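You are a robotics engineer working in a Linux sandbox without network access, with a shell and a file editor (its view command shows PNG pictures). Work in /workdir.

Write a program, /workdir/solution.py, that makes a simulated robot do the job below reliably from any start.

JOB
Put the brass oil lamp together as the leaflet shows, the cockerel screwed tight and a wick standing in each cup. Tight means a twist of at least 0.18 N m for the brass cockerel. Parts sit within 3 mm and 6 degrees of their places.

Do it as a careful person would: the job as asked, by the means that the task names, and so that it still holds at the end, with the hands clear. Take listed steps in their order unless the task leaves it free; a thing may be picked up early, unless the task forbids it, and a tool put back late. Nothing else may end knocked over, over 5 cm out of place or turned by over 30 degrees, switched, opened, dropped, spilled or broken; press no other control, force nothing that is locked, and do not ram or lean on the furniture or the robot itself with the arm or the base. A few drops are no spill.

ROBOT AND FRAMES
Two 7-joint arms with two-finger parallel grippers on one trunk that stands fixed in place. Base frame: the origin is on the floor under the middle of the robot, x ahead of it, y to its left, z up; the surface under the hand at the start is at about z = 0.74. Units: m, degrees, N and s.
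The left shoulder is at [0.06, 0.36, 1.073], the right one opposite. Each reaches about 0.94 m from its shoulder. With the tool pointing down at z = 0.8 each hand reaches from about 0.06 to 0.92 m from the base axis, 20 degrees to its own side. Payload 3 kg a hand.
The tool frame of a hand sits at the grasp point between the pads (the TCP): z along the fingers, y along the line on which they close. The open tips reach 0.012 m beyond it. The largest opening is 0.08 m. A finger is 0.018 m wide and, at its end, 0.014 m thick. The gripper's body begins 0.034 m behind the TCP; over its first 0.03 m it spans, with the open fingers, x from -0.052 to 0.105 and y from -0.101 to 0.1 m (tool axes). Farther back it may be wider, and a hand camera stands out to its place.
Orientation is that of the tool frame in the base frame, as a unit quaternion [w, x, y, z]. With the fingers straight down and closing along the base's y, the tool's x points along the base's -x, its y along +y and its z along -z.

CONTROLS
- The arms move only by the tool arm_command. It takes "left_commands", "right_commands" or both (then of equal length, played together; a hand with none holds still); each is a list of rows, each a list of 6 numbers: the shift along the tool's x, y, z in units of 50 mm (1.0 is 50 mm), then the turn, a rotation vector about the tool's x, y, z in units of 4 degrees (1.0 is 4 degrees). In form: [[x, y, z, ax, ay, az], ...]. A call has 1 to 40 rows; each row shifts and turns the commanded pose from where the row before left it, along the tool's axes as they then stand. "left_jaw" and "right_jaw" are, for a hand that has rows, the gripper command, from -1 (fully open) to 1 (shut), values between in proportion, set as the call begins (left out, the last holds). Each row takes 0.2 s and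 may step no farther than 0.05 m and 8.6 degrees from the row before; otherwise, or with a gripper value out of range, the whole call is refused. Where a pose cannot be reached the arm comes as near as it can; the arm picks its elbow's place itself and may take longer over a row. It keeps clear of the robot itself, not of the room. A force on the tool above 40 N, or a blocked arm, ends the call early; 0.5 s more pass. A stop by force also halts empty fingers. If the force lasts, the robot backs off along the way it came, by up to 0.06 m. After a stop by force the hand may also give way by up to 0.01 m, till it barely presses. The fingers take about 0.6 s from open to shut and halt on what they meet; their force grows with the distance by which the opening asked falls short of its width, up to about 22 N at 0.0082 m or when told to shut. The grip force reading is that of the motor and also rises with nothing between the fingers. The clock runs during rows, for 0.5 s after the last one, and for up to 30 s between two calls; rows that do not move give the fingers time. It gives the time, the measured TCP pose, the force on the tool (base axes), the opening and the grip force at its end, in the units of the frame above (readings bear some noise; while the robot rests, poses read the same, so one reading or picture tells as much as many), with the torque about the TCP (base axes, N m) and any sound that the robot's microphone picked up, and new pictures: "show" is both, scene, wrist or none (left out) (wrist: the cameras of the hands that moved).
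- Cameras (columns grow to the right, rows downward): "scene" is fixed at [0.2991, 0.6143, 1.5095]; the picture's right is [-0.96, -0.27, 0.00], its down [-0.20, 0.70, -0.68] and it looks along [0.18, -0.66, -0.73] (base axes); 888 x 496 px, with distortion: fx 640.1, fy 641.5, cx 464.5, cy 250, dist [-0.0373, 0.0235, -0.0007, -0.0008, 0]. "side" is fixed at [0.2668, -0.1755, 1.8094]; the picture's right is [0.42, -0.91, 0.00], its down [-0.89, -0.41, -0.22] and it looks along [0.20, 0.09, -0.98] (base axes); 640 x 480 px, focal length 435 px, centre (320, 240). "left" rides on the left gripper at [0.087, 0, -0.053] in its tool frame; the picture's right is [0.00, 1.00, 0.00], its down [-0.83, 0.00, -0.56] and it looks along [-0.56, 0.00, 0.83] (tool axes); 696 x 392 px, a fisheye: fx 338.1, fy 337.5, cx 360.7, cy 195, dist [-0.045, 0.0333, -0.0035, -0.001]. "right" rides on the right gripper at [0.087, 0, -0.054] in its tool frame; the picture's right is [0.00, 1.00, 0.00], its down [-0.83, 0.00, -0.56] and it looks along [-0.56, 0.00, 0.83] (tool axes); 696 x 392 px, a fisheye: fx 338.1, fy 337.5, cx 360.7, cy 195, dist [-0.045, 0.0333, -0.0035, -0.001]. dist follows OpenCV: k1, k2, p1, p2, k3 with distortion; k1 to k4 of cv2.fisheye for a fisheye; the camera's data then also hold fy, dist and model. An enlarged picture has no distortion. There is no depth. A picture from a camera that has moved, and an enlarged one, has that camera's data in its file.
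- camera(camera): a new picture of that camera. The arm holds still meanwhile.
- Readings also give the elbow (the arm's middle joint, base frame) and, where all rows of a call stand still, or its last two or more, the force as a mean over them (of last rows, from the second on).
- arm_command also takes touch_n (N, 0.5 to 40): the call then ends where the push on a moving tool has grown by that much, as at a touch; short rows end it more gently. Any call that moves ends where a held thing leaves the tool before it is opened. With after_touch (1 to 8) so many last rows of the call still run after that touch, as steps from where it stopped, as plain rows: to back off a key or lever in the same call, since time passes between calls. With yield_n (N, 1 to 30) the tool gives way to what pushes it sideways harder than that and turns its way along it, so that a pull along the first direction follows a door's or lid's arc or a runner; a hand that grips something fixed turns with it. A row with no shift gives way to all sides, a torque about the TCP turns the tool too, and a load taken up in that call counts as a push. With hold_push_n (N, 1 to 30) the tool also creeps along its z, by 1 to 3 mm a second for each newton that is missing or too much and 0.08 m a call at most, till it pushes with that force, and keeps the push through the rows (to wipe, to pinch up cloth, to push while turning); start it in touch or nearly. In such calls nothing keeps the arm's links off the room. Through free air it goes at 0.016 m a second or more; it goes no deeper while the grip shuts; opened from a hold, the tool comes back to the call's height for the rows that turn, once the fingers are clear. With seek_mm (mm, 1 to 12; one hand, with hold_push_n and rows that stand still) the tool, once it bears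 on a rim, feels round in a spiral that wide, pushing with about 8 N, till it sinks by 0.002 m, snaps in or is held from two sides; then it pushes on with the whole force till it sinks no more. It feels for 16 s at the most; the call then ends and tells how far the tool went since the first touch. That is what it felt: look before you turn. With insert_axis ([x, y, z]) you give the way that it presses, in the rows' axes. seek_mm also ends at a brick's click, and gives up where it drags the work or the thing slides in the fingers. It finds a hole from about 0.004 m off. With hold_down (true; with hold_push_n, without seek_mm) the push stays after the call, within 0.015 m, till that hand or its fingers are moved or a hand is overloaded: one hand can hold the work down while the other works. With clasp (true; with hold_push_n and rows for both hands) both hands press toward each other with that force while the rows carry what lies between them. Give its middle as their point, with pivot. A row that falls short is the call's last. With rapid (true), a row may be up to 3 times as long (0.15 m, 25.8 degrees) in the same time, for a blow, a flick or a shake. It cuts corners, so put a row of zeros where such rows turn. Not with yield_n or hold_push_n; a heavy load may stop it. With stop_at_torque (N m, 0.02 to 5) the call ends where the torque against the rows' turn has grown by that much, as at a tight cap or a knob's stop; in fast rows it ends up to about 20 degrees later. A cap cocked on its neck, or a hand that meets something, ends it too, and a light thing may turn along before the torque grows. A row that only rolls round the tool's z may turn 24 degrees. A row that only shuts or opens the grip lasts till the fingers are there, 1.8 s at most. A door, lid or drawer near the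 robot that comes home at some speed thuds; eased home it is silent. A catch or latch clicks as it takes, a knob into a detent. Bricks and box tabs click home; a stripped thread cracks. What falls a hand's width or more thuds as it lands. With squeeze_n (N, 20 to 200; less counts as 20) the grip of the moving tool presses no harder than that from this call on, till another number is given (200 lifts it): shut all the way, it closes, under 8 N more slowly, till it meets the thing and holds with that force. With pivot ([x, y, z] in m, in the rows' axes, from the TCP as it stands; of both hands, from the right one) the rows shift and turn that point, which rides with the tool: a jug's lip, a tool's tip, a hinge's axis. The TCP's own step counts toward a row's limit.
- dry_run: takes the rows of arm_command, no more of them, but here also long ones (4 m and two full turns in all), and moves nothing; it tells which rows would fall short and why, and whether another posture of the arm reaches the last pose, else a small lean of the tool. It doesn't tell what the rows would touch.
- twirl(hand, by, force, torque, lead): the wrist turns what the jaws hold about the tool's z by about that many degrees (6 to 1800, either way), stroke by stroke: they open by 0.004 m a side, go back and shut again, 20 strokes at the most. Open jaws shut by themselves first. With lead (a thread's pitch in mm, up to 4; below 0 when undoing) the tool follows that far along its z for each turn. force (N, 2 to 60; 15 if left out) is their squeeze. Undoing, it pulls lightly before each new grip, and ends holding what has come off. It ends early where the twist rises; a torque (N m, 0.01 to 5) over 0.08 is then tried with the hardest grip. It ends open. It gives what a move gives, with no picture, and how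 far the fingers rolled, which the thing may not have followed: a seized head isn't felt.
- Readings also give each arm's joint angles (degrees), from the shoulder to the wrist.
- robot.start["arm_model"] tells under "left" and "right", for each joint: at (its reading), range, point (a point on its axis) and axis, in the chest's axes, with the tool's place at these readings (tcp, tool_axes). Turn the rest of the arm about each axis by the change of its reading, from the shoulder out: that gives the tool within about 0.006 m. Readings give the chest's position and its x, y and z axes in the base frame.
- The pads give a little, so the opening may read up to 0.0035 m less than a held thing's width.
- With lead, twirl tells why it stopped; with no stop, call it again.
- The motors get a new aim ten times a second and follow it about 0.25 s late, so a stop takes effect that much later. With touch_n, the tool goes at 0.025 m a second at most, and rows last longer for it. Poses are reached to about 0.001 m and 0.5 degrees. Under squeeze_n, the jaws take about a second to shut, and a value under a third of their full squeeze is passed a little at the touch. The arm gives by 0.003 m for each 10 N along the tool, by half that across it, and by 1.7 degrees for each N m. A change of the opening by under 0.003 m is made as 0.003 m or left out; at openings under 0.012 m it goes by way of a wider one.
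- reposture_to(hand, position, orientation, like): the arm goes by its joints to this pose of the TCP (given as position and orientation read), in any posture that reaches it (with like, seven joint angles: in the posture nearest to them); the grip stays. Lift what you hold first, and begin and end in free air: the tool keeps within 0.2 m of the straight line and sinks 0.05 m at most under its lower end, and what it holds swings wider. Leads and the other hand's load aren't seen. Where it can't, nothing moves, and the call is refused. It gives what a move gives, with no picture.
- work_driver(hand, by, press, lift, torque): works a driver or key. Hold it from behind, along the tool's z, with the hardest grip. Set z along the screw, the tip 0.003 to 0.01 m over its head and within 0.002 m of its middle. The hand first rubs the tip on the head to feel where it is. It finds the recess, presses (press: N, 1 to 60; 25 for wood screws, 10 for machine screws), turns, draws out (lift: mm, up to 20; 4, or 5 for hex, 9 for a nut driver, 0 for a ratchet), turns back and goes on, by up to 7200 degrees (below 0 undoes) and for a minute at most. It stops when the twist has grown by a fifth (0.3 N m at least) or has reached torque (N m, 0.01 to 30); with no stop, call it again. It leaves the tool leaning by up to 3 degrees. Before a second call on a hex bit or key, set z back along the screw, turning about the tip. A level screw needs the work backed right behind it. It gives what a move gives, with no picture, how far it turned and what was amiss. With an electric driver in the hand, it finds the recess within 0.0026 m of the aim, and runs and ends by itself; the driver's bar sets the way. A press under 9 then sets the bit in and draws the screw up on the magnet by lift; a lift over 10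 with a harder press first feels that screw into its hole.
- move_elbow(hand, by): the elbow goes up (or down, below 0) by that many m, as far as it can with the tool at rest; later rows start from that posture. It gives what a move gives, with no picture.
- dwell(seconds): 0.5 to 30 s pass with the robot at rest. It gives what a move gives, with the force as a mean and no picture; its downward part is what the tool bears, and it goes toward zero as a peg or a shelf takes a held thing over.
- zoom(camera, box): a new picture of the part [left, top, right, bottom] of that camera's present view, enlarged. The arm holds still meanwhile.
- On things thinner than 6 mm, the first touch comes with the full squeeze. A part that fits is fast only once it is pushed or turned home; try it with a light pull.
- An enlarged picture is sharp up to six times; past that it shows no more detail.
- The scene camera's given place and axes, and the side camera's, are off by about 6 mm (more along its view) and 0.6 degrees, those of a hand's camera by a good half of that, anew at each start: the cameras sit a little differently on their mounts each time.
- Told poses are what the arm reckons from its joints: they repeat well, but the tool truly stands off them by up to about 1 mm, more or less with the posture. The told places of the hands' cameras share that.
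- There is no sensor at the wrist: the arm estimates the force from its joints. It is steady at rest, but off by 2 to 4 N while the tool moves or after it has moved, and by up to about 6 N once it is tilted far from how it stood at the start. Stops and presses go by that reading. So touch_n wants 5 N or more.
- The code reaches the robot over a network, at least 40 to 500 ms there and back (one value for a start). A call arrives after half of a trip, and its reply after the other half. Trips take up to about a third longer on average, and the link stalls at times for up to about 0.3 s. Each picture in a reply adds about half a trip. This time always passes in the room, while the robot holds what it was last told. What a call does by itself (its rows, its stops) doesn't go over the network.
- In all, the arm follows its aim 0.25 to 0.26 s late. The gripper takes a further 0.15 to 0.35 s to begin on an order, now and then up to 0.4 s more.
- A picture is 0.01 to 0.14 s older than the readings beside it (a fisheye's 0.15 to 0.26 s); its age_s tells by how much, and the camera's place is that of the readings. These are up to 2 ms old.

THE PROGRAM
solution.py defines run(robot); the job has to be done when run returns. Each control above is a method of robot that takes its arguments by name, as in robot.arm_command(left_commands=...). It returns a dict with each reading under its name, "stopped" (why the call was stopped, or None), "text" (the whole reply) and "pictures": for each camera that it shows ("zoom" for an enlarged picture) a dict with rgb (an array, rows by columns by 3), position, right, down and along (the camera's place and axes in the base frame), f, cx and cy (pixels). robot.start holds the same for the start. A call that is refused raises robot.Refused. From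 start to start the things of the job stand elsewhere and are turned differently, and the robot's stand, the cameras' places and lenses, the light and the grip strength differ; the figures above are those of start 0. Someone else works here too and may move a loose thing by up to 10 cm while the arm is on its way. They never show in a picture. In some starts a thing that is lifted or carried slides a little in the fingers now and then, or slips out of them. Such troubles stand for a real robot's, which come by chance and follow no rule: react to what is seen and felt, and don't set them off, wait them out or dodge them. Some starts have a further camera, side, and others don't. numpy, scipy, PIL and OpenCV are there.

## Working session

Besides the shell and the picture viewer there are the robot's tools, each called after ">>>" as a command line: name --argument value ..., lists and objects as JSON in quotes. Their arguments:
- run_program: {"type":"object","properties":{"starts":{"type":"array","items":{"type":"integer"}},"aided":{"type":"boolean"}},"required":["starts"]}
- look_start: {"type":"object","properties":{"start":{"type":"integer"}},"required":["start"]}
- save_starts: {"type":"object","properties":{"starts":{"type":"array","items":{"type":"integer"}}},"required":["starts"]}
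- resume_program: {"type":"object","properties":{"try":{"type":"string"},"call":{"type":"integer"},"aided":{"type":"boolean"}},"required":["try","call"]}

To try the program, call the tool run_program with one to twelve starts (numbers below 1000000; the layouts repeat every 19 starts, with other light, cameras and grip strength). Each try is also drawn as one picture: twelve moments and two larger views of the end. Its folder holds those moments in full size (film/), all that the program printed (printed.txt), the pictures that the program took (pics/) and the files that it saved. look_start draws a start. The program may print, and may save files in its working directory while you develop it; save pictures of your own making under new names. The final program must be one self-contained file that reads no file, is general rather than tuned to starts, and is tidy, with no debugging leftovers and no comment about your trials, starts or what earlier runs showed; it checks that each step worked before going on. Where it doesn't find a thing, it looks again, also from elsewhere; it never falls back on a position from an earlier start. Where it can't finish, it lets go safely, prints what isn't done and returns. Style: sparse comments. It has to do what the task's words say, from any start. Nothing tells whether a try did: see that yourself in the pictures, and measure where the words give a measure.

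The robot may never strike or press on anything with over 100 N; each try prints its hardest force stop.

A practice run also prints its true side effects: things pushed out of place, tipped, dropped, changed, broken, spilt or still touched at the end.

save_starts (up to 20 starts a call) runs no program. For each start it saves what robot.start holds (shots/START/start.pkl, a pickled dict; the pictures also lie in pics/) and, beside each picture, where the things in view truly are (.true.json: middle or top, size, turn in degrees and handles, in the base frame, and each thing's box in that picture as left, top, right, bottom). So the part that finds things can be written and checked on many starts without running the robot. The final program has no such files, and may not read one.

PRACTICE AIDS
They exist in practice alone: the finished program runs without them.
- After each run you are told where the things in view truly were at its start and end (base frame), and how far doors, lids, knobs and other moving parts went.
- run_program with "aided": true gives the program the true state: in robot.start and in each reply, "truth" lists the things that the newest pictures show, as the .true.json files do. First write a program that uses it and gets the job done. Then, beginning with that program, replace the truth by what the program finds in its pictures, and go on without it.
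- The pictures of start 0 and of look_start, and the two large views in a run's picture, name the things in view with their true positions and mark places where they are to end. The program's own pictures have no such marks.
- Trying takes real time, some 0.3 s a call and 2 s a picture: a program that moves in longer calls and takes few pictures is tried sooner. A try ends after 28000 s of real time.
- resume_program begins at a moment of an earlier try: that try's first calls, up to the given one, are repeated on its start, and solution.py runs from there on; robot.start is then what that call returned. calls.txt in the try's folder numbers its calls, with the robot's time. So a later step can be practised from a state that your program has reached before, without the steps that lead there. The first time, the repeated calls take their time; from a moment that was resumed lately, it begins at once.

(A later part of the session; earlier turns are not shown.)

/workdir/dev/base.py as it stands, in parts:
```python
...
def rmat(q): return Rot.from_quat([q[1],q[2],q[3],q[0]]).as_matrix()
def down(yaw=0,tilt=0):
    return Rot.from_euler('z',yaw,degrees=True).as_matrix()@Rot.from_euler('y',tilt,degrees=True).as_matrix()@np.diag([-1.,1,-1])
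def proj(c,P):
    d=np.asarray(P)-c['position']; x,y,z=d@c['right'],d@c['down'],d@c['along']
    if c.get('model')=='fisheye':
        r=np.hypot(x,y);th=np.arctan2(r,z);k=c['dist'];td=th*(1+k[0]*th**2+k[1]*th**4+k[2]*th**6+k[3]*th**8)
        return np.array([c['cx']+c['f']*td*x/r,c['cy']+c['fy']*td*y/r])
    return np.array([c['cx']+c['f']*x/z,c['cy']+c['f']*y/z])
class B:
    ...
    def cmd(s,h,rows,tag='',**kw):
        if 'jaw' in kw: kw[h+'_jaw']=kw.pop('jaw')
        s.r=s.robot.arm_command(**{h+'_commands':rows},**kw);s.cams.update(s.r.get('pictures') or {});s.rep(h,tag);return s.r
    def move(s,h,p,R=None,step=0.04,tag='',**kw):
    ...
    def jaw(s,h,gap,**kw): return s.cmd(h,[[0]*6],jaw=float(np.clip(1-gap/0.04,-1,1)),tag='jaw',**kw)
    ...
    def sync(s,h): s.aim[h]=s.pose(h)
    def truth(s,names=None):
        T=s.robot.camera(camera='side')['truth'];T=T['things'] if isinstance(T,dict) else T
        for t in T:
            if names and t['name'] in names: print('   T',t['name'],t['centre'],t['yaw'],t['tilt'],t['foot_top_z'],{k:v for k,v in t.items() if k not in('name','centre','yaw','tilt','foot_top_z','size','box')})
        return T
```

>>> resume_program --try "005_start0" --call 51 --aided true

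```text
start 0: the program ran to its end; ended at 166 s after 41 calls; force stops 0; side effects: none; picture: runs/006_start0/film.png
truly, at the start (base frame, m): lamp foot middle [0.524, -0.005, 0.831], turned 175.0 degrees; bulbous stem middle [0.392, 0.044, 0.768], turned 140.0 degrees; five-armed crown middle [0.599, 0.192, 0.751], turned 74.0 degrees; ribbed stem middle [0.366, -0.02, 0.761], turned 21.0 degrees; oil cup middle [0.659, -0.188, 0.751], turned 59.0 degrees; cotton wick middle [0.626, -0.089, 0.757], turned -165.0 degrees; oil cup middle [0.349, -0.237, 0.751], turned 101.0 degrees; cotton wick middle [0.427, -0.231, 0.757], turned 33.0 degrees; oil cup middle [0.358, -0.107, 0.751], turned 69.0 degrees; cotton wick middle [0.544, -0.3, 0.757], turned 96.0 degrees; oil cup middle [0.574, -0.167, 0.751], turned 7.0 degrees; cotton wick middle [0.463, -0.113, 0.757], turned -157.0 degrees; oil cup middle [0.53, -0.242, 0.751], turned 3.0 degrees; cotton wick middle [0.588, -0.243, 0.757], turned 151.0 degrees; brass cockerel middle [0.305, 0.11, 0.774], turned -74.0 degrees; biscuit middle [0.459, -0.439, 0.756], turned -90.0 degrees
truly, at the end (base frame, m): lamp foot middle [0.524, -0.005, 0.831], turned 175.0 degrees; bulbous stem middle [0.524, -0.005, 0.818], turned 144.0 degrees; five-armed crown middle [0.518, -0.003, 0.857], turned 72.0 degrees; ribbed stem middle [0.524, -0.005, 0.889], turned 21.0 degrees; oil cup middle [0.659, -0.188, 0.751], turned 59.0 degrees; cotton wick middle [0.626, -0.089, 0.757], turned -165.0 degrees; oil cup middle [0.349, -0.237, 0.751], turned 101.0 degrees; cotton wick middle [0.427, -0.231, 0.757], turned 33.0 degrees; oil cup middle [0.358, -0.107, 0.751], turned 69.0 degrees; cotton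 wick middle [0.544, -0.3, 0.757], turned 96.0 degrees; oil cup middle [0.574, -0.167, 0.751], turned 7.0 degrees; cotton wick middle [0.463, -0.113, 0.757], turned -157.0 degrees; oil cup middle [0.53, -0.242, 0.751], turned 3.0 degrees; cotton wick middle [0.588, -0.243, 0.757], turned 151.0 degrees; brass cockerel middle [0.523, -0.005, 0.949], turned 54.0 degrees; biscuit middle [0.459, -0.439, 0.756], turned -90.0 degrees
T brass cockerel [0.524, -0.005, 0.949] 81.0 0 [0.915, 0.983] {}
+3deg 143.8 [0.5232, -0.0054, 0.9662] yaw -101.9 F [1.3, 0.1, -1.6] M [-0.15, 0.21, -0.04] gap 0.0079 
   T lamp foot [0.524, -0.005, 0.831] 175.0 0 [0.74, 0.922] {}
   T brass cockerel [0.524, -0.005, 0.949] 78.0 0 [0.915, 0.983] {}
+3deg 146.0 [0.5231, -0.0054, 0.9662] yaw -105.3 F [1.3, 0.7, -2.4] M [-0.24, 0.15, -0.11] gap 0.0079 
   T lamp foot [0.524, -0.005, 0.831] 175.0 0 [0.74, 0.922] {}
   T brass cockerel [0.524, -0.005, 0.949] 75.0 0 [0.915, 0.983] {}
+3deg 148.2 [0.5231, -0.0054, 0.9662] yaw -108.0 F [1.7, 0.1, -1.9] M [-0.16, 0.13, -0.06] gap 0.0079 
   T lamp foot [0.524, -0.005, 0.831] 175.0 0 [0.74, 0.922] {}
   T brass cockerel [0.524, -0.005, 0.949] 72.0 0 [0.915, 0.983] {}
+3deg 150.5 [0.5231, -0.0054, 0.9662] yaw -111.1 F [1.0, 0.1, -1.5] M [-0.13, 0.01, -0.12] gap 0.0079 
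   T lamp foot [0.524, -0.005, 0.831] 175.0 0 [0.74, 0.922] {}
   T brass cockerel [0.524, -0.005, 0.949] 69.0 0 [0.915, 0.983] {}
+3deg 152.8 [0.5231, -0.0054, 0.9662] yaw -114.1 F [0.8, 0.3, -1.4] M [-0.15, 0.03, -0.08] gap 0.0079 
   T lamp foot [0.524, -0.005, 0.831] 175.0 0 [0.74, 0.922] {}
   T brass cockerel [0.524, -0.005, 0.949] 66.0 0 [0.915, 0.983] {}
+3deg 155.0 [0.523, -0.0054, 0.9662] yaw -117.2 F [1.7, 1.0, -1.0] M [-0.26, 0.09, -0.1] gap 0.0079 
   T lamp foot [0.524, -0.005, 0.831] 175.0 0 [0.74, 0.922] {}
   T brass cockerel [0.524, -0.005, 0.949] 63.0 0 [0.915, 0.983] {}
+3deg 157.3 [0.523, -0.0054, 0.9661] yaw -120.2 F [1.8, 0.3, -1.2] M [-0.14, 0.06, -0.04] gap 0.0079 
   T lamp foot [0.524, -0.005, 0.831] 175.0 0 [0.74, 0.922] {}
   T brass cockerel [0.524, -0.005, 0.949] 60.0 0 [0.915, 0.983] {}
+3deg 159.6 [0.523, -0.0054, 0.9661] yaw -123.2 F [1.6, 1.3, -1.8] M [-0.16, 0.02, -0.04] gap 0.0079 
   T lamp foot [0.524, -0.005, 0.831] 175.0 0 [0.74, 0.922] {}
   T brass cockerel [0.523, -0.005, 0.949] 57.0 0 [0.915, 0.983] {}
+3deg 161.9 [0.523, -0.0054, 0.9661] yaw -126.2 F [1.5, 1.4, -2.2] M [-0.16, 0.03, -0.07] gap 0.0079 
   T lamp foot [0.524, -0.005, 0.831] 175.0 0 [0.74, 0.922] {}
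   T brass cockerel [0.523, -0.005, 0.949] 54.0 0 [0.915, 0.983] {}
jaw 164.0 [0.5229, -0.0054, 0.9661] yaw -126.2 F [1.5, 1.4, -2.1] M [-0.17, 0.05, -0.1] gap 0.0704 
[ 0.524  165.4 [0.5244, -0.0054, 1.04] yaw -126.2 F [1.0, 1.2, -1.1] M [-0.27, 0.0, -0.12] gap 0.0704 
   T lamp foot [0.524, -0.005, 0.831] 175.0 0 [0.74, 0.922] {}
   T brass cockerel [0.523, -0.005, 0.949] 54.0 0 [0.915, 0.983] {}
```

```bash
cd /workdir/runs/006*; grep -v -E "^(right_|chest|back|jaw)" printed.txt | cut -c1-260 | head -90
```

```text
[ 0.524  93.0 [0.5228, -0.0053, 0.9678] yaw 45.2 F [-3.7, 1.2, 2.9] M [-0.1, 0.23, 0.09] gap 0.0079 
turn 97.6 [0.5239, -0.0043, 0.9674] yaw -134.7 F [0.7, 1.5, -0.7] M [-0.32, -0.12, 0.04] gap 0.0079 
   T brass cockerel [0.524, -0.005, 0.951] -135.0 0 [0.917, 0.985] {}
turn 111.6 [0.5231, -0.0055, 0.9666] yaw -135.0 F [-2.4, 0.3, -1.0] M [-0.07, -0.09, -0.07] gap 0.0079 
turn 125.0 [0.5229, -0.0055, 0.9666] yaw -135.1 F [-3.2, -2.2, -0.4] M [-0.07, 0.09, -0.1] gap 0.0079 
turn 137.1 [0.5232, -0.0054, 0.9662] yaw -96.0 F [1.1, 1.0, -1.3] M [-0.17, 0.19, 0.05] gap 0.0079 stopped in row 16 (left hand): the torque grew by the amount asked; the commanded pose is now the measured one
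   T brass cockerel [0.524, -0.005, 0.949] 84.0 0 [0.915, 0.983] {}
time: 137.1
left_position: [0.5232, -0.0054, 0.9662]
left_orientation: [-0.002, 0.743, 0.669, 0.0]
left_ft_force: [1.1, 1.0, -1.3]
left_moment: [-0.17, 0.19, 0.05]
left_finger_gap: 0.0079
left_grip_force: 21.2
left_joint angles: [11.1, 15.9, 28.5, 116.1, -9.9, 50.4, -51.0]
left_elbow: [0.206, 0.291, 1.357]
left joints allow a turn about the tool's z of: [180.0, -170.0]
stopped in row 16 (left hand): the torque grew by the amount asked; the commanded pose is now the measured one
rest 139.0 [0.5232, -0.0054, 0.9662] yaw -96.0 F [1.4, 0.8, -1.4] M [-0.17, 0.15, 0.04] gap 0.0079 
   T lamp foot [0.524, -0.005, 0.831] 175.0 0 [0.74, 0.922] {}
   T five-armed crown [0.518, -0.003, 0.857] 72.0 0 [0.846, 0.868] {}
   T brass cockerel [0.524, -0.005, 0.949] 84.0 0 [0.915, 0.983] {}
+3deg 141.3 [0.5232, -0.0054, 0.9662] yaw -99.3 F [1.3, 0.6, -1.2] M [-0.18, 0.2, -0.1] gap 0.0079 
   T lamp foot [0.524, -0.005, 0.831] 175.0 0 [0.74, 0.922] {}
   T brass cockerel [0.524, -0.005, 0.949] 81.0 0 [0.915, 0.983] {}
+3deg 143.8 [0.5232, -0.0054, 0.9662] yaw -101.9 F [1.3, 0.1, -1.6] M [-0.15, 0.21, -0.04] gap 0.0079 
   T lamp foot [0.524, -0.005, 0.831] 175.0 0 [0.74, 0.922] {}
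   T brass cockerel [0.524, -0.005, 0.949] 78.0 0 [0.915, 0.983] {}
+3deg 146.0 [0.5231, -0.0054, 0.9662] yaw -105.3 F [1.3, 0.7, -2.4] M [-0.24, 0.15, -0.11] gap 0.0079 
   T lamp foot [0.524, -0.005, 0.831] 175.0 0 [0.74, 0.922] {}
   T brass cockerel [0.524, -0.005, 0.949] 75.0 0 [0.915, 0.983] {}
+3deg 148.2 [0.5231, -0.0054, 0.9662] yaw -108.0 F [1.7, 0.1, -1.9] M [-0.16, 0.13, -0.06] gap 0.0079 
   T lamp foot [0.524, -0.005, 0.831] 175.0 0 [0.74, 0.922] {}
   T brass cockerel [0.524, -0.005, 0.949] 72.0 0 [0.915, 0.983] {}
+3deg 150.5 [0.5231, -0.0054, 0.9662] yaw -111.1 F [1.0, 0.1, -1.5] M [-0.13, 0.01, -0.12] gap 0.0079 
   T lamp foot [0.524, -0.005, 0.831] 175.0 0 [0.74, 0.922] {}
   T brass cockerel [0.524, -0.005, 0.949] 69.0 0 [0.915, 0.983] {}
+3deg 152.8 [0.5231, -0.0054, 0.9662] yaw -114.1 F [0.8, 0.3, -1.4] M [-0.15, 0.03, -0.08] gap 0.0079 
   T lamp foot [0.524, -0.005, 0.831] 175.0 0 [0.74, 0.922] {}
   T brass cockerel [0.524, -0.005, 0.949] 66.0 0 [0.915, 0.983] {}
+3deg 155.0 [0.523, -0.0054, 0.9662] yaw -117.2 F [1.7, 1.0, -1.0] M [-0.26, 0.09, -0.1] gap 0.0079 
   T lamp foot [0.524, -0.005, 0.831] 175.0 0 [0.74, 0.922] {}
   T brass cockerel [0.524, -0.005, 0.949] 63.0 0 [0.915, 0.983] {}
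+3deg 157.3 [0.523, -0.0054, 0.9661] yaw -120.2 F [1.8, 0.3, -1.2] M [-0.14, 0.06, -0.04] gap 0.0079 
   T lamp foot [0.524, -0.005, 0.831] 175.0 0 [0.74, 0.922] {}
   T brass cockerel [0.524, -0.005, 0.949] 60.0 0 [0.915, 0.983] {}
+3deg 159.6 [0.523, -0.0054, 0.9661] yaw -123.2 F [1.6, 1.3, -1.8] M [-0.16, 0.02, -0.04] gap 0.0079 
   T lamp foot [0.524, -0.005, 0.831] 175.0 0 [0.74, 0.922] {}
   T brass cockerel [0.523, -0.005, 0.949] 57.0 0 [0.915, 0.983] {}
+3deg 161.9 [0.523, -0.0054, 0.9661] yaw -126.2 F [1.5, 1.4, -2.2] M [-0.16, 0.03, -0.07] gap 0.0079 
   T lamp foot [0.524, -0.005, 0.831] 175.0 0 [0.74, 0.922] {}
   T brass cockerel [0.523, -0.005, 0.949] 54.0 0 [0.915, 0.983] {}
[ 0.524  165.4 [0.5244, -0.0054, 1.04] yaw -126.2 F [1.0, 1.2, -1.1] M [-0.27, 0.0, -0.12] gap 0.0704 
   T lamp foot [0.524, -0.005, 0.831] 175.0 0 [0.74, 0.922] {}
   T brass cockerel [0.523, -0.005, 0.949] 54.0 0 [0.915, 0.983] {}
```

```bash
cd /workdir; cat dev/base.py > solution.py; cat >> solution.py <<'E'
def run(robot):
    b=B(robot);h='left';F=[0.524,-0.005];name='brass cockerel'
    def rep(h,tag=''):
        r=b.r;R=rmat(r[h+'_orientation']);print(tag[:8],r['time'],r[h+'_position'],'yaw %.1f'%np.degrees(np.arctan2(-R[1,0],-R[0,0])),'F',r[h+'_ft_force'],'M',r[h+'_moment'],'gap',r[h+'_finger_gap'],r[h+'_grip_force'],(r['stopped'] or '')[:150],[(k,v) for k,v in r.items() if 'sound' in k or 'hear' in k])
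    b.rep=rep
    b.move(h,F+[0.9665],down(45),step=0.002)
    z=0.9665
    for k in range(16):
        z-=0.000625
        r=b.cmd(h,[[0,0,0.000625/18/0.05,0,0,2.5]]*18+[[0]*6],stop_at_torque=0.32,tag='turn')
        b.aim[h]=(np.array(F+[z]),down(45-180))
        if r['stopped']: print(r['text']);b.sync(h);break
        b.jaw(h,0.07)
        b.cmd(h,[[0,0,0,0,0,-5]]*9+[[0]*6],tag='back');b.aim[h]=(np.array(F+[z]),down(45))
        b.jaw(h,0)
    b.cmd(h,[[0]*6]*3,tag='rest');b.truth([name,'lamp foot','five-armed crown'])
    b.jaw(h,0.02);b.cmd(h,[[0]*6]*3,tag='rest');b.jaw(h,0)
    for k in range(10):
        b.cmd(h,[[0,0,0,0,0,0.25]]*3+[[0]*6]*2,tag='+3deg')
        if k%2:b.truth([name,'lamp foot','five-armed crown'])
    b.jaw(h,0.07);b.sync(h)
    b.move(h,F+[1.04])
    b.truth([name,'lamp foot'])
E
```

```text
(no output)
```

>>> resume_program --try "005_start0" --call 51 --aided true

```text
start 0: the program ran to its end; ended at 260 s after 73 calls; force stops 0; side effects: none; picture: runs/007_start0/film.png
truly, at the start (base frame, m): lamp foot middle [0.524, -0.005, 0.831], turned 175.0 degrees; bulbous stem middle [0.392, 0.044, 0.768], turned 140.0 degrees; five-armed crown middle [0.599, 0.192, 0.751], turned 74.0 degrees; ribbed stem middle [0.366, -0.02, 0.761], turned 21.0 degrees; oil cup middle [0.659, -0.188, 0.751], turned 59.0 degrees; cotton wick middle [0.626, -0.089, 0.757], turned -165.0 degrees; oil cup middle [0.349, -0.237, 0.751], turned 101.0 degrees; cotton wick middle [0.427, -0.231, 0.757], turned 33.0 degrees; oil cup middle [0.358, -0.107, 0.751], turned 69.0 degrees; cotton wick middle [0.544, -0.3, 0.757], turned 96.0 degrees; oil cup middle [0.574, -0.167, 0.751], turned 7.0 degrees; cotton wick middle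 [0.463, -0.113, 0.757], turned -157.0 degrees; oil cup middle [0.53, -0.242, 0.751], turned 3.0 degrees; cotton wick middle [0.588, -0.243, 0.757], turned 151.0 degrees; brass cockerel middle [0.305, 0.11, 0.774], turned -74.0 degrees; biscuit middle [0.459, -0.439, 0.756], turned -90.0 degrees
truly, at the end (base frame, m): lamp foot middle [0.524, -0.005, 0.831], turned 174.0 degrees; bulbous stem middle [0.524, -0.005, 0.818], turned 143.0 degrees; five-armed crown middle [0.518, -0.003, 0.857], turned 72.0 degrees; ribbed stem middle [0.524, -0.005, 0.889], turned 20.0 degrees; oil cup middle [0.659, -0.188, 0.751], turned 59.0 degrees; cotton wick middle [0.626, -0.089, 0.757], turned -165.0 degrees; oil cup middle [0.349, -0.237, 0.751], turned 101.0 degrees; cotton wick middle [0.427, -0.231, 0.757], turned 33.0 degrees; oil cup middle [0.358, -0.107, 0.751], turned 69.0 degrees; cotton wick middle [0.544, -0.3, 0.757], turned 96.0 degrees; oil cup middle [0.574, -0.167, 0.751], turned 7.0 degrees; cotton wick middle [0.463, -0.113, 0.757], turned -157.0 degrees; oil cup middle [0.53, -0.242, 0.751], turned 3.0 degrees; cotton wick middle [0.588, -0.243, 0.757], turned 151.0 degrees; brass cockerel middle [0.523, -0.005, 0.944], turned 6.0 degrees; biscuit middle [0.459, -0.439, 0.756], turned -90.0 degrees
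73] yaw 17.2 F [1.1, 2.0, -0.7] M [-0.13, 0.01, -0.07] gap 0.0079 21.6  []
+3deg 237.2 [0.5243, -0.0047, 0.9673] yaw 15.1 F [0.4, 1.4, -0.6] M [-0.15, -0.05, 0.29] gap 0.008 21.6  []
+3deg 239.1 [0.5243, -0.0047, 0.9673] yaw 12.1 F [1.2, 1.0, -1.0] M [-0.15, 0.01, 0.23] gap 0.0082 22.0  []
   T lamp foot [0.524, -0.005, 0.831] 175.0 0 [0.74, 0.922] {}
   T five-armed crown [0.518, -0.003, 0.857] 72.0 0 [0.846, 0.868] {}
   T brass cockerel [0.523, -0.005, 0.944] 14.0 0 [0.91, 0.978] {}
+3deg 241.3 [0.5244, -0.0047, 0.9673] yaw 8.9 F [1.2, 1.0, -1.1] M [-0.07, -0.01, 0.24] gap 0.0087 22.3  []
+3deg 243.1 [0.5245, -0.0047, 0.9673] yaw 6.1 F [0.9, 1.3, -0.9] M [-0.16, 0.08, 0.23] gap 0.0094 22.2  []
   T lamp foot [0.524, -0.005, 0.831] 175.0 0 [0.74, 0.922] {}
   T five-armed crown [0.518, -0.003, 0.857] 72.0 0 [0.846, 0.868] {}
   T brass cockerel [0.523, -0.005, 0.944] 11.0 0 [0.91, 0.978] {}
+3deg 245.4 [0.5246, -0.0047, 0.9673] yaw 3.1 F [0.9, 0.9, -0.8] M [-0.08, -0.04, 0.34] gap 0.0101 22.0  []
+3deg 247.2 [0.5247, -0.0047, 0.9673] yaw 0.2 F [3.3, 0.5, -0.8] M [-0.01, -0.03, 0.36] gap 0.0108 21.8  []
   T lamp foot [0.524, -0.005, 0.831] 175.0 0 [0.74, 0.922] {}
   T five-armed crown [0.518, -0.003, 0.857] 72.0 0 [0.846, 0.868] {}
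   T brass cockerel [0.523, -0.005, 0.944] 10.0 0 [0.91, 0.978] {}
+3deg 249.5 [0.5246, -0.0047, 0.9673] yaw -2.6 F [0.6, 0.3, -1.1] M [0.01, -0.09, 0.39] gap 0.0115 21.9  []
+3deg 251.3 [0.5246, -0.0047, 0.9673] yaw -5.6 F [3.6, 0.1, -1.4] M [0.03, -0.03, 0.37] gap 0.0122 21.9  []
   T lamp foot [0.524, -0.005, 0.831] 175.0 0 [0.74, 0.922] {}
   T five-armed crown [0.518, -0.003, 0.857] 72.0 0 [0.846, 0.868] {}
   T brass cockerel [0.523, -0.005, 0.944] 8.0 0 [0.91, 0.978] {}
+3deg 253.6 [0.5245, -0.0048, 0.9673] yaw -8.7 F [1.3, 1.2, -2.4] M [-0.14, 0.06, 0.45] gap 0.0129 21.7  []
+3deg 255.4 [0.5247, -0.0047, 0.9673] yaw -11.5 F [1.2, 1.8, -2.1] M [-0.19, 0.08, 0.46] gap 0.0136 22.0  []
   T lamp foot [0.524, -0.005, 0.831] 174.0 0 [0.74, 0.922] {}
   T five-armed crown [0.518, -0.003, 0.857] 72.0 0 [0.846, 0.868] {}
   T brass cockerel [0.523, -0.005, 0.944] 6.0 0 [0.91, 0.978] {}
jaw 257.7 [0.5245, -0.0049, 0.9673] yaw -12.3 F [1.5, 2.4, -2.1] M [-0.19, 0.17, -0.07] gap 0.0703 0.0  []
[ 0.524  259.1 [0.5234, -0.005, 1.0405] yaw -12.4 F [0.8, 1.5, -3.0] M [-0.31, 0.06, -0.26] gap 0.0703 0.0  []
   T lamp foot [0.524, -0.005, 0.831] 174.0 0 [0.74, 0.922] {}
   T brass cockerel [0.523, -0.005, 0.944] 6.0 0 [0.91, 0.978] {}
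```

```bash
cd /workdir/runs/007*; grep -v -E "^(right_|chest|back)" printed.txt | cut -c1-200 | awk '/^turn/||f{print} /stopped in/{f=1}' | head -42
```

```text
turn 97.6 [0.5239, -0.0043, 0.9675] yaw -134.8 F [0.8, 1.3, -0.8] M [-0.3, -0.14, 0.03] gap 0.0079 21.7  []
turn 109.1 [0.5231, -0.0054, 0.9661] yaw -135.3 F [-1.6, 0.9, -1.6] M [-0.27, 0.1, 0.04] gap 0.0079 21.6  []
turn 121.7 [0.5229, -0.0052, 0.9665] yaw -135.0 F [-3.1, -0.8, -0.9] M [-0.05, 0.08, 0.03] gap 0.0079 22.3  []
turn 133.4 [0.523, -0.0053, 0.966] yaw -135.3 F [-3.2, 1.1, -1.1] M [-0.25, -0.08, 0.0] gap 0.0079 21.2  []
turn 144.9 [0.523, -0.0053, 0.9662] yaw -135.0 F [-2.1, -1.5, -1.3] M [-0.04, 0.03, -0.01] gap 0.0079 22.0  []
turn 156.1 [0.5228, -0.0056, 0.9665] yaw -135.3 F [-2.2, -1.1, -1.2] M [0.03, 0.02, -0.17] gap 0.0079 21.8  []
turn 167.2 [0.5231, -0.0053, 0.9666] yaw -135.1 F [-1.2, 1.4, -1.3] M [-0.21, 0.17, -0.07] gap 0.0079 21.7  []
turn 178.1 [0.5231, -0.0055, 0.9659] yaw -135.2 F [-2.0, 1.1, -0.7] M [-0.31, 0.11, -0.13] gap 0.0079 22.2  []
turn 189.1 [0.5231, -0.0054, 0.9665] yaw -135.2 F [-2.2, 0.5, -1.1] M [-0.11, 0.03, -0.07] gap 0.0079 21.4  []
turn 199.7 [0.5231, -0.0054, 0.9664] yaw -135.0 F [-0.6, 1.0, -1.4] M [-0.2, 0.07, -0.11] gap 0.0079 22.1  []
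turn 210.9 [0.5232, -0.0054, 0.9662] yaw -135.1 F [-1.3, 1.6, -1.0] M [-0.28, 0.04, -0.14] gap 0.0079 21.9  []
turn 221.5 [0.5235, -0.005, 0.966] yaw -135.1 F [-1.8, 2.1, -0.8] M [-0.15, 0.1, -0.07] gap 0.0079 22.2  []
turn 229.3 [0.5242, -0.0047, 0.9673] yaw 17.2 F [1.6, 2.2, -0.9] M [-0.13, 0.02, -0.22] gap 0.0079 22.4 stopped in row 4 (left hand): the torque grew by the amount asked; the commanded pose is now the
time: 229.3
left_position: [0.5242, -0.0047, 0.9673]
left_orientation: [0.0, -0.15, 0.989, 0.001]
left_ft_force: [1.6, 2.2, -0.9]
left_moment: [-0.13, 0.02, -0.22]
left_finger_gap: 0.0079
left_grip_force: 22.4
left_joint angles: [23.8, 14.4, 15.0, 116.3, -4.9, 49.9, 58.8]
left_elbow: [0.1941, 0.278, 1.359]
left joints allow a turn about the tool's z of: [300.0, -60.0]
stopped in row 4 (left hand): the torque grew by the amount asked; the commanded pose is now the measured one
rest 230.7 [0.5242, -0.0047, 0.9673] yaw 17.4 F [1.1, 1.8, -0.8] M [-0.12, 0.03, -0.1] gap 0.0079 22.2  []
   T lamp foot [0.524, -0.005, 0.831] 175.0 0 [0.74, 0.922] {}
   T five-armed crown [0.518, -0.003, 0.857] 72.0 0 [0.846, 0.868] {}
   T brass cockerel [0.523, -0.005, 0.944] 17.0 0 [0.91, 0.978] {}
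jaw 232.6 [0.5242, -0.0047, 0.9673] yaw 17.2 F [1.1, 1.9, -0.7] M [-0.12, 0.02, -0.05] gap 0.0199 0.0  []
rest 234.0 [0.5242, -0.0047, 0.9673] yaw 17.2 F [1.1, 2.0, -0.8] M [-0.14, 0.03, -0.04] gap 0.0199 0.1  []
jaw 235.4 [0.5242, -0.0047, 0.9673] yaw 17.2 F [1.1, 2.0, -0.7] M [-0.13, 0.01, -0.07] gap 0.0079 21.6  []
+3deg 237.2 [0.5243, -0.0047, 0.9673] yaw 15.1 F [0.4, 1.4, -0.6] M [-0.15, -0.05, 0.29] gap 0.008 21.6  []
+3deg 239.1 [0.5243, -0.0047, 0.9673] yaw 12.1 F [1.2, 1.0, -1.0] M [-0.15, 0.01, 0.23] gap 0.0082 22.0  []
   T lamp foot [0.524, -0.005, 0.831] 175.0 0 [0.74, 0.922] {}
   T five-armed crown [0.518, -0.003, 0.857] 72.0 0 [0.846, 0.868] {}
   T brass cockerel [0.523, -0.005, 0.944] 14.0 0 [0.91, 0.978] {}
+3deg 241.3 [0.5244, -0.0047, 0.9673] yaw 8.9 F [1.2, 1.0, -1.1] M [-0.07, -0.01, 0.24] gap 0.0087 22.3  []
+3deg 243.1 [0.5245, -0.0047, 0.9673] yaw 6.1 F [0.9, 1.3, -0.9] M [-0.16, 0.08, 0.23] gap 0.0094 22.2  []
   T lamp foot [0.524, -0.005, 0.831] 175.0 0 [0.74, 0.922] {}
   T five-armed crown [0.518, -0.003, 0.857] 72.0 0 [0.846, 0.868] {}
   T brass cockerel [0.523, -0.005, 0.944] 11.0 0 [0.91, 0.978] {}
+3deg 245.4 [0.5246, -0.0047, 0.9673] yaw 3.1 F [0.9, 0.9, -0.8] M [-0.08, -0.04, 0.34] gap 0.0101 22.0  []
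```

```bash
cd /workdir
cat dev/base.py > solution.py; cat >> solution.py <<'E'
MOUNT=np.array([0.087,0,-0.053]);AX=np.array([[0,1,0],[-0.8262,0,-0.5634],[-0.5634,0,0.8262]])
def rows_to(p0,y0,t0,p,y,t,n):
    rows=[];Rp=down(y0,t0);pp=p0
    for i in range(1,n+1):
        s=i/n;R=down(y0+(y-y0)*s,t0+(t-t0)*s);q=p0+(p-p0)*s
        rows.append(list(Rp.T@(q-pp)/0.05)+list(np.degrees(Rot.from_matrix(Rp.T@R).as_rotvec())/4));Rp,pp=R,q
    return rows+[[0]*6]
def run(robot):
    H=('left','right');aim={h:(np.array(robot.start[h+'_position']),0.,0.) for h in H};D=[];last={}
    def keep(tag,cam,p,r,truth):
        p=dict(p);p['png']=cv2.imencode('.png',p.pop('rgb'))[1];p.update(tag=tag,cam=cam,truth=truth,r={k:v for k,v in r.items() if k.startswith(H)});D.append(p)
    for c,p in robot.start['pictures'].items(): keep('start',c,p,robot.start,robot.start['truth']);last[c]=p
    def go(tag=None,**T):
        n=max(int(max(1,np.ceil(np.linalg.norm(np.array(t[0])-aim[h][0])/0.045),np.ceil(np.hypot(t[1]-aim[h][1],t[2]-aim[h][2])/8.2))) for h,t in T.items())
        r=robot.arm_command(**{h+'_commands':rows_to(*aim[h],np.array(t[0]),t[1],t[2],n) for h,t in T.items()},show='wrist' if tag else 'none')
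        last['r']=r
        for h,t in T.items():
            aim[h]=(np.array(t[0],float),t[1],t[2]);e=np.array(r[h+'_position'])-t[0]
            ang=np.degrees(Rot.from_matrix(down(t[1],t[2]).T@rmat(r[h+'_orientation'])).magnitude())
            if np.linalg.norm(e)>0.003 or ang>1.5 or r['stopped']:print('MISS',h,t,np.round(e,4),round(ang,1),r[h+'_joint angles'],r['stopped'])
            if tag: keep(tag,h,r['pictures'][h],r,r['truth']);last[h]=r['pictures'][h]
    def zoom(tag,h,pts):
        r=last['r'];R=rmat(r[h+'_orientation']);c=dict(last[h]);c['position']=r[h+'_position']+R@MOUNT
        c['right'],c['down'],c['along']=AX@R.T
        u=np.array([proj(c,P) for P in pts]);m=(u.min(0)+u.max(0))/2;w=max(58,(u.max(0)-u.min(0)).max()/2+10)
        m=np.clip(m,w,[696-w,392-w])
        z=robot.zoom(camera=h,box=[int(m[0]-w),int(m[1]-w),int(m[0]+w),int(m[1]+w)]);keep(tag,h,z['pictures']['zoom'],r,z['truth'])
    def cyl(c,r,z): return [np.array([c[0]+r*np.cos(a),c[1]+r*np.sin(a),z]) for a in np.arange(8)*np.pi/4]
    for x,y,z,yaw,t in [(0.60,0.19,1.09,0,15),(0.38,0.19,1.10,0,15),(0.42,0.45,1.10,-45,10),(0.70,0.45,1.10,-80,10)][::1]:
        go('survey',left=([x,y,z],yaw,t),right=([x,-y,z],-yaw,t))
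    park={'left':([0.36,0.48,1.10],0,0),'right':([0.36,-0.48,1.10],0,0)}
    go(**park)
    T={}
    for p in D:
        for t in p['truth']: T[(t['name'],tuple(t['centre']))]=t
    T=list(T.values());foot=[t for t in T if t['name']=='lamp foot'][0]['centre']
    rng=np.random.default_rng(int(foot[0]*1000))
    for h,s in (('left',1),('right',-1)):
        sh=np.array([0.06,0.36*s]);d=np.array(foot[:2])-sh;L=np.linalg.norm(d);q=sh+d*min(1,0.75/L);al=np.degrees(np.arctan2(d[1],d[0]))
        go(**{h:([*q,1.06],al+s*90,0)})
        for rel in (90,0,-90,-180):
            go(**{h:([*q,1.0],al+s*rel,0)});zoom('calib',h,cyl(foot,0.07,0.745)+cyl(foot,0.01,0.925))
        go(**{h:([*q,1.02],0,0)})
        seen=set()
        for t in T:
            c=np.array(t['centre']);d=c[:2]-sh
            if t['name'] in seen or t['name'] not in (('bulbous stem','ribbed stem','five-armed crown','brass cockerel') if s>0 else ('oil cup','cotton wick')) or np.linalg.norm(d)>0.74 or c[0]>0.8: continue
            seen.add(t['name']);yaw=rng.uniform(-25,25)
            go(**{h:([c[0],c[1],1.02],yaw,0)});go('hover '+t['name'],**{h:([c[0],c[1],0.905],yaw,0)})
            rad=0.09 if 'crown' in t['name'] else 0.028
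            zoom('zoom '+t['name'],h,cyl(c,rad,0.74)+cyl(c,rad,t['foot_top_z'][1]));go(**{h:([c[0],c[1],1.02],yaw,0)})
        go(**{h:([*aim[h][0][:2],1.1],0,0)});go(**{h:park[h]})
    print(robot.dry_run(left_commands=[[-10,0,0,0,0,0],[-4,0,0,0,0,0]]))
    print(robot.dry_run(left_commands=[[-1,0,0,0,0,0],[0,0,0,0,0,-50]]))
    print(robot.dry_run(left_commands=[[-1,0,0,0,0,0],[0,0,1,0,0,0]]))
    pickle.dump(D,open('data.pkl','wb'))
E
```

```text
(no output)
```

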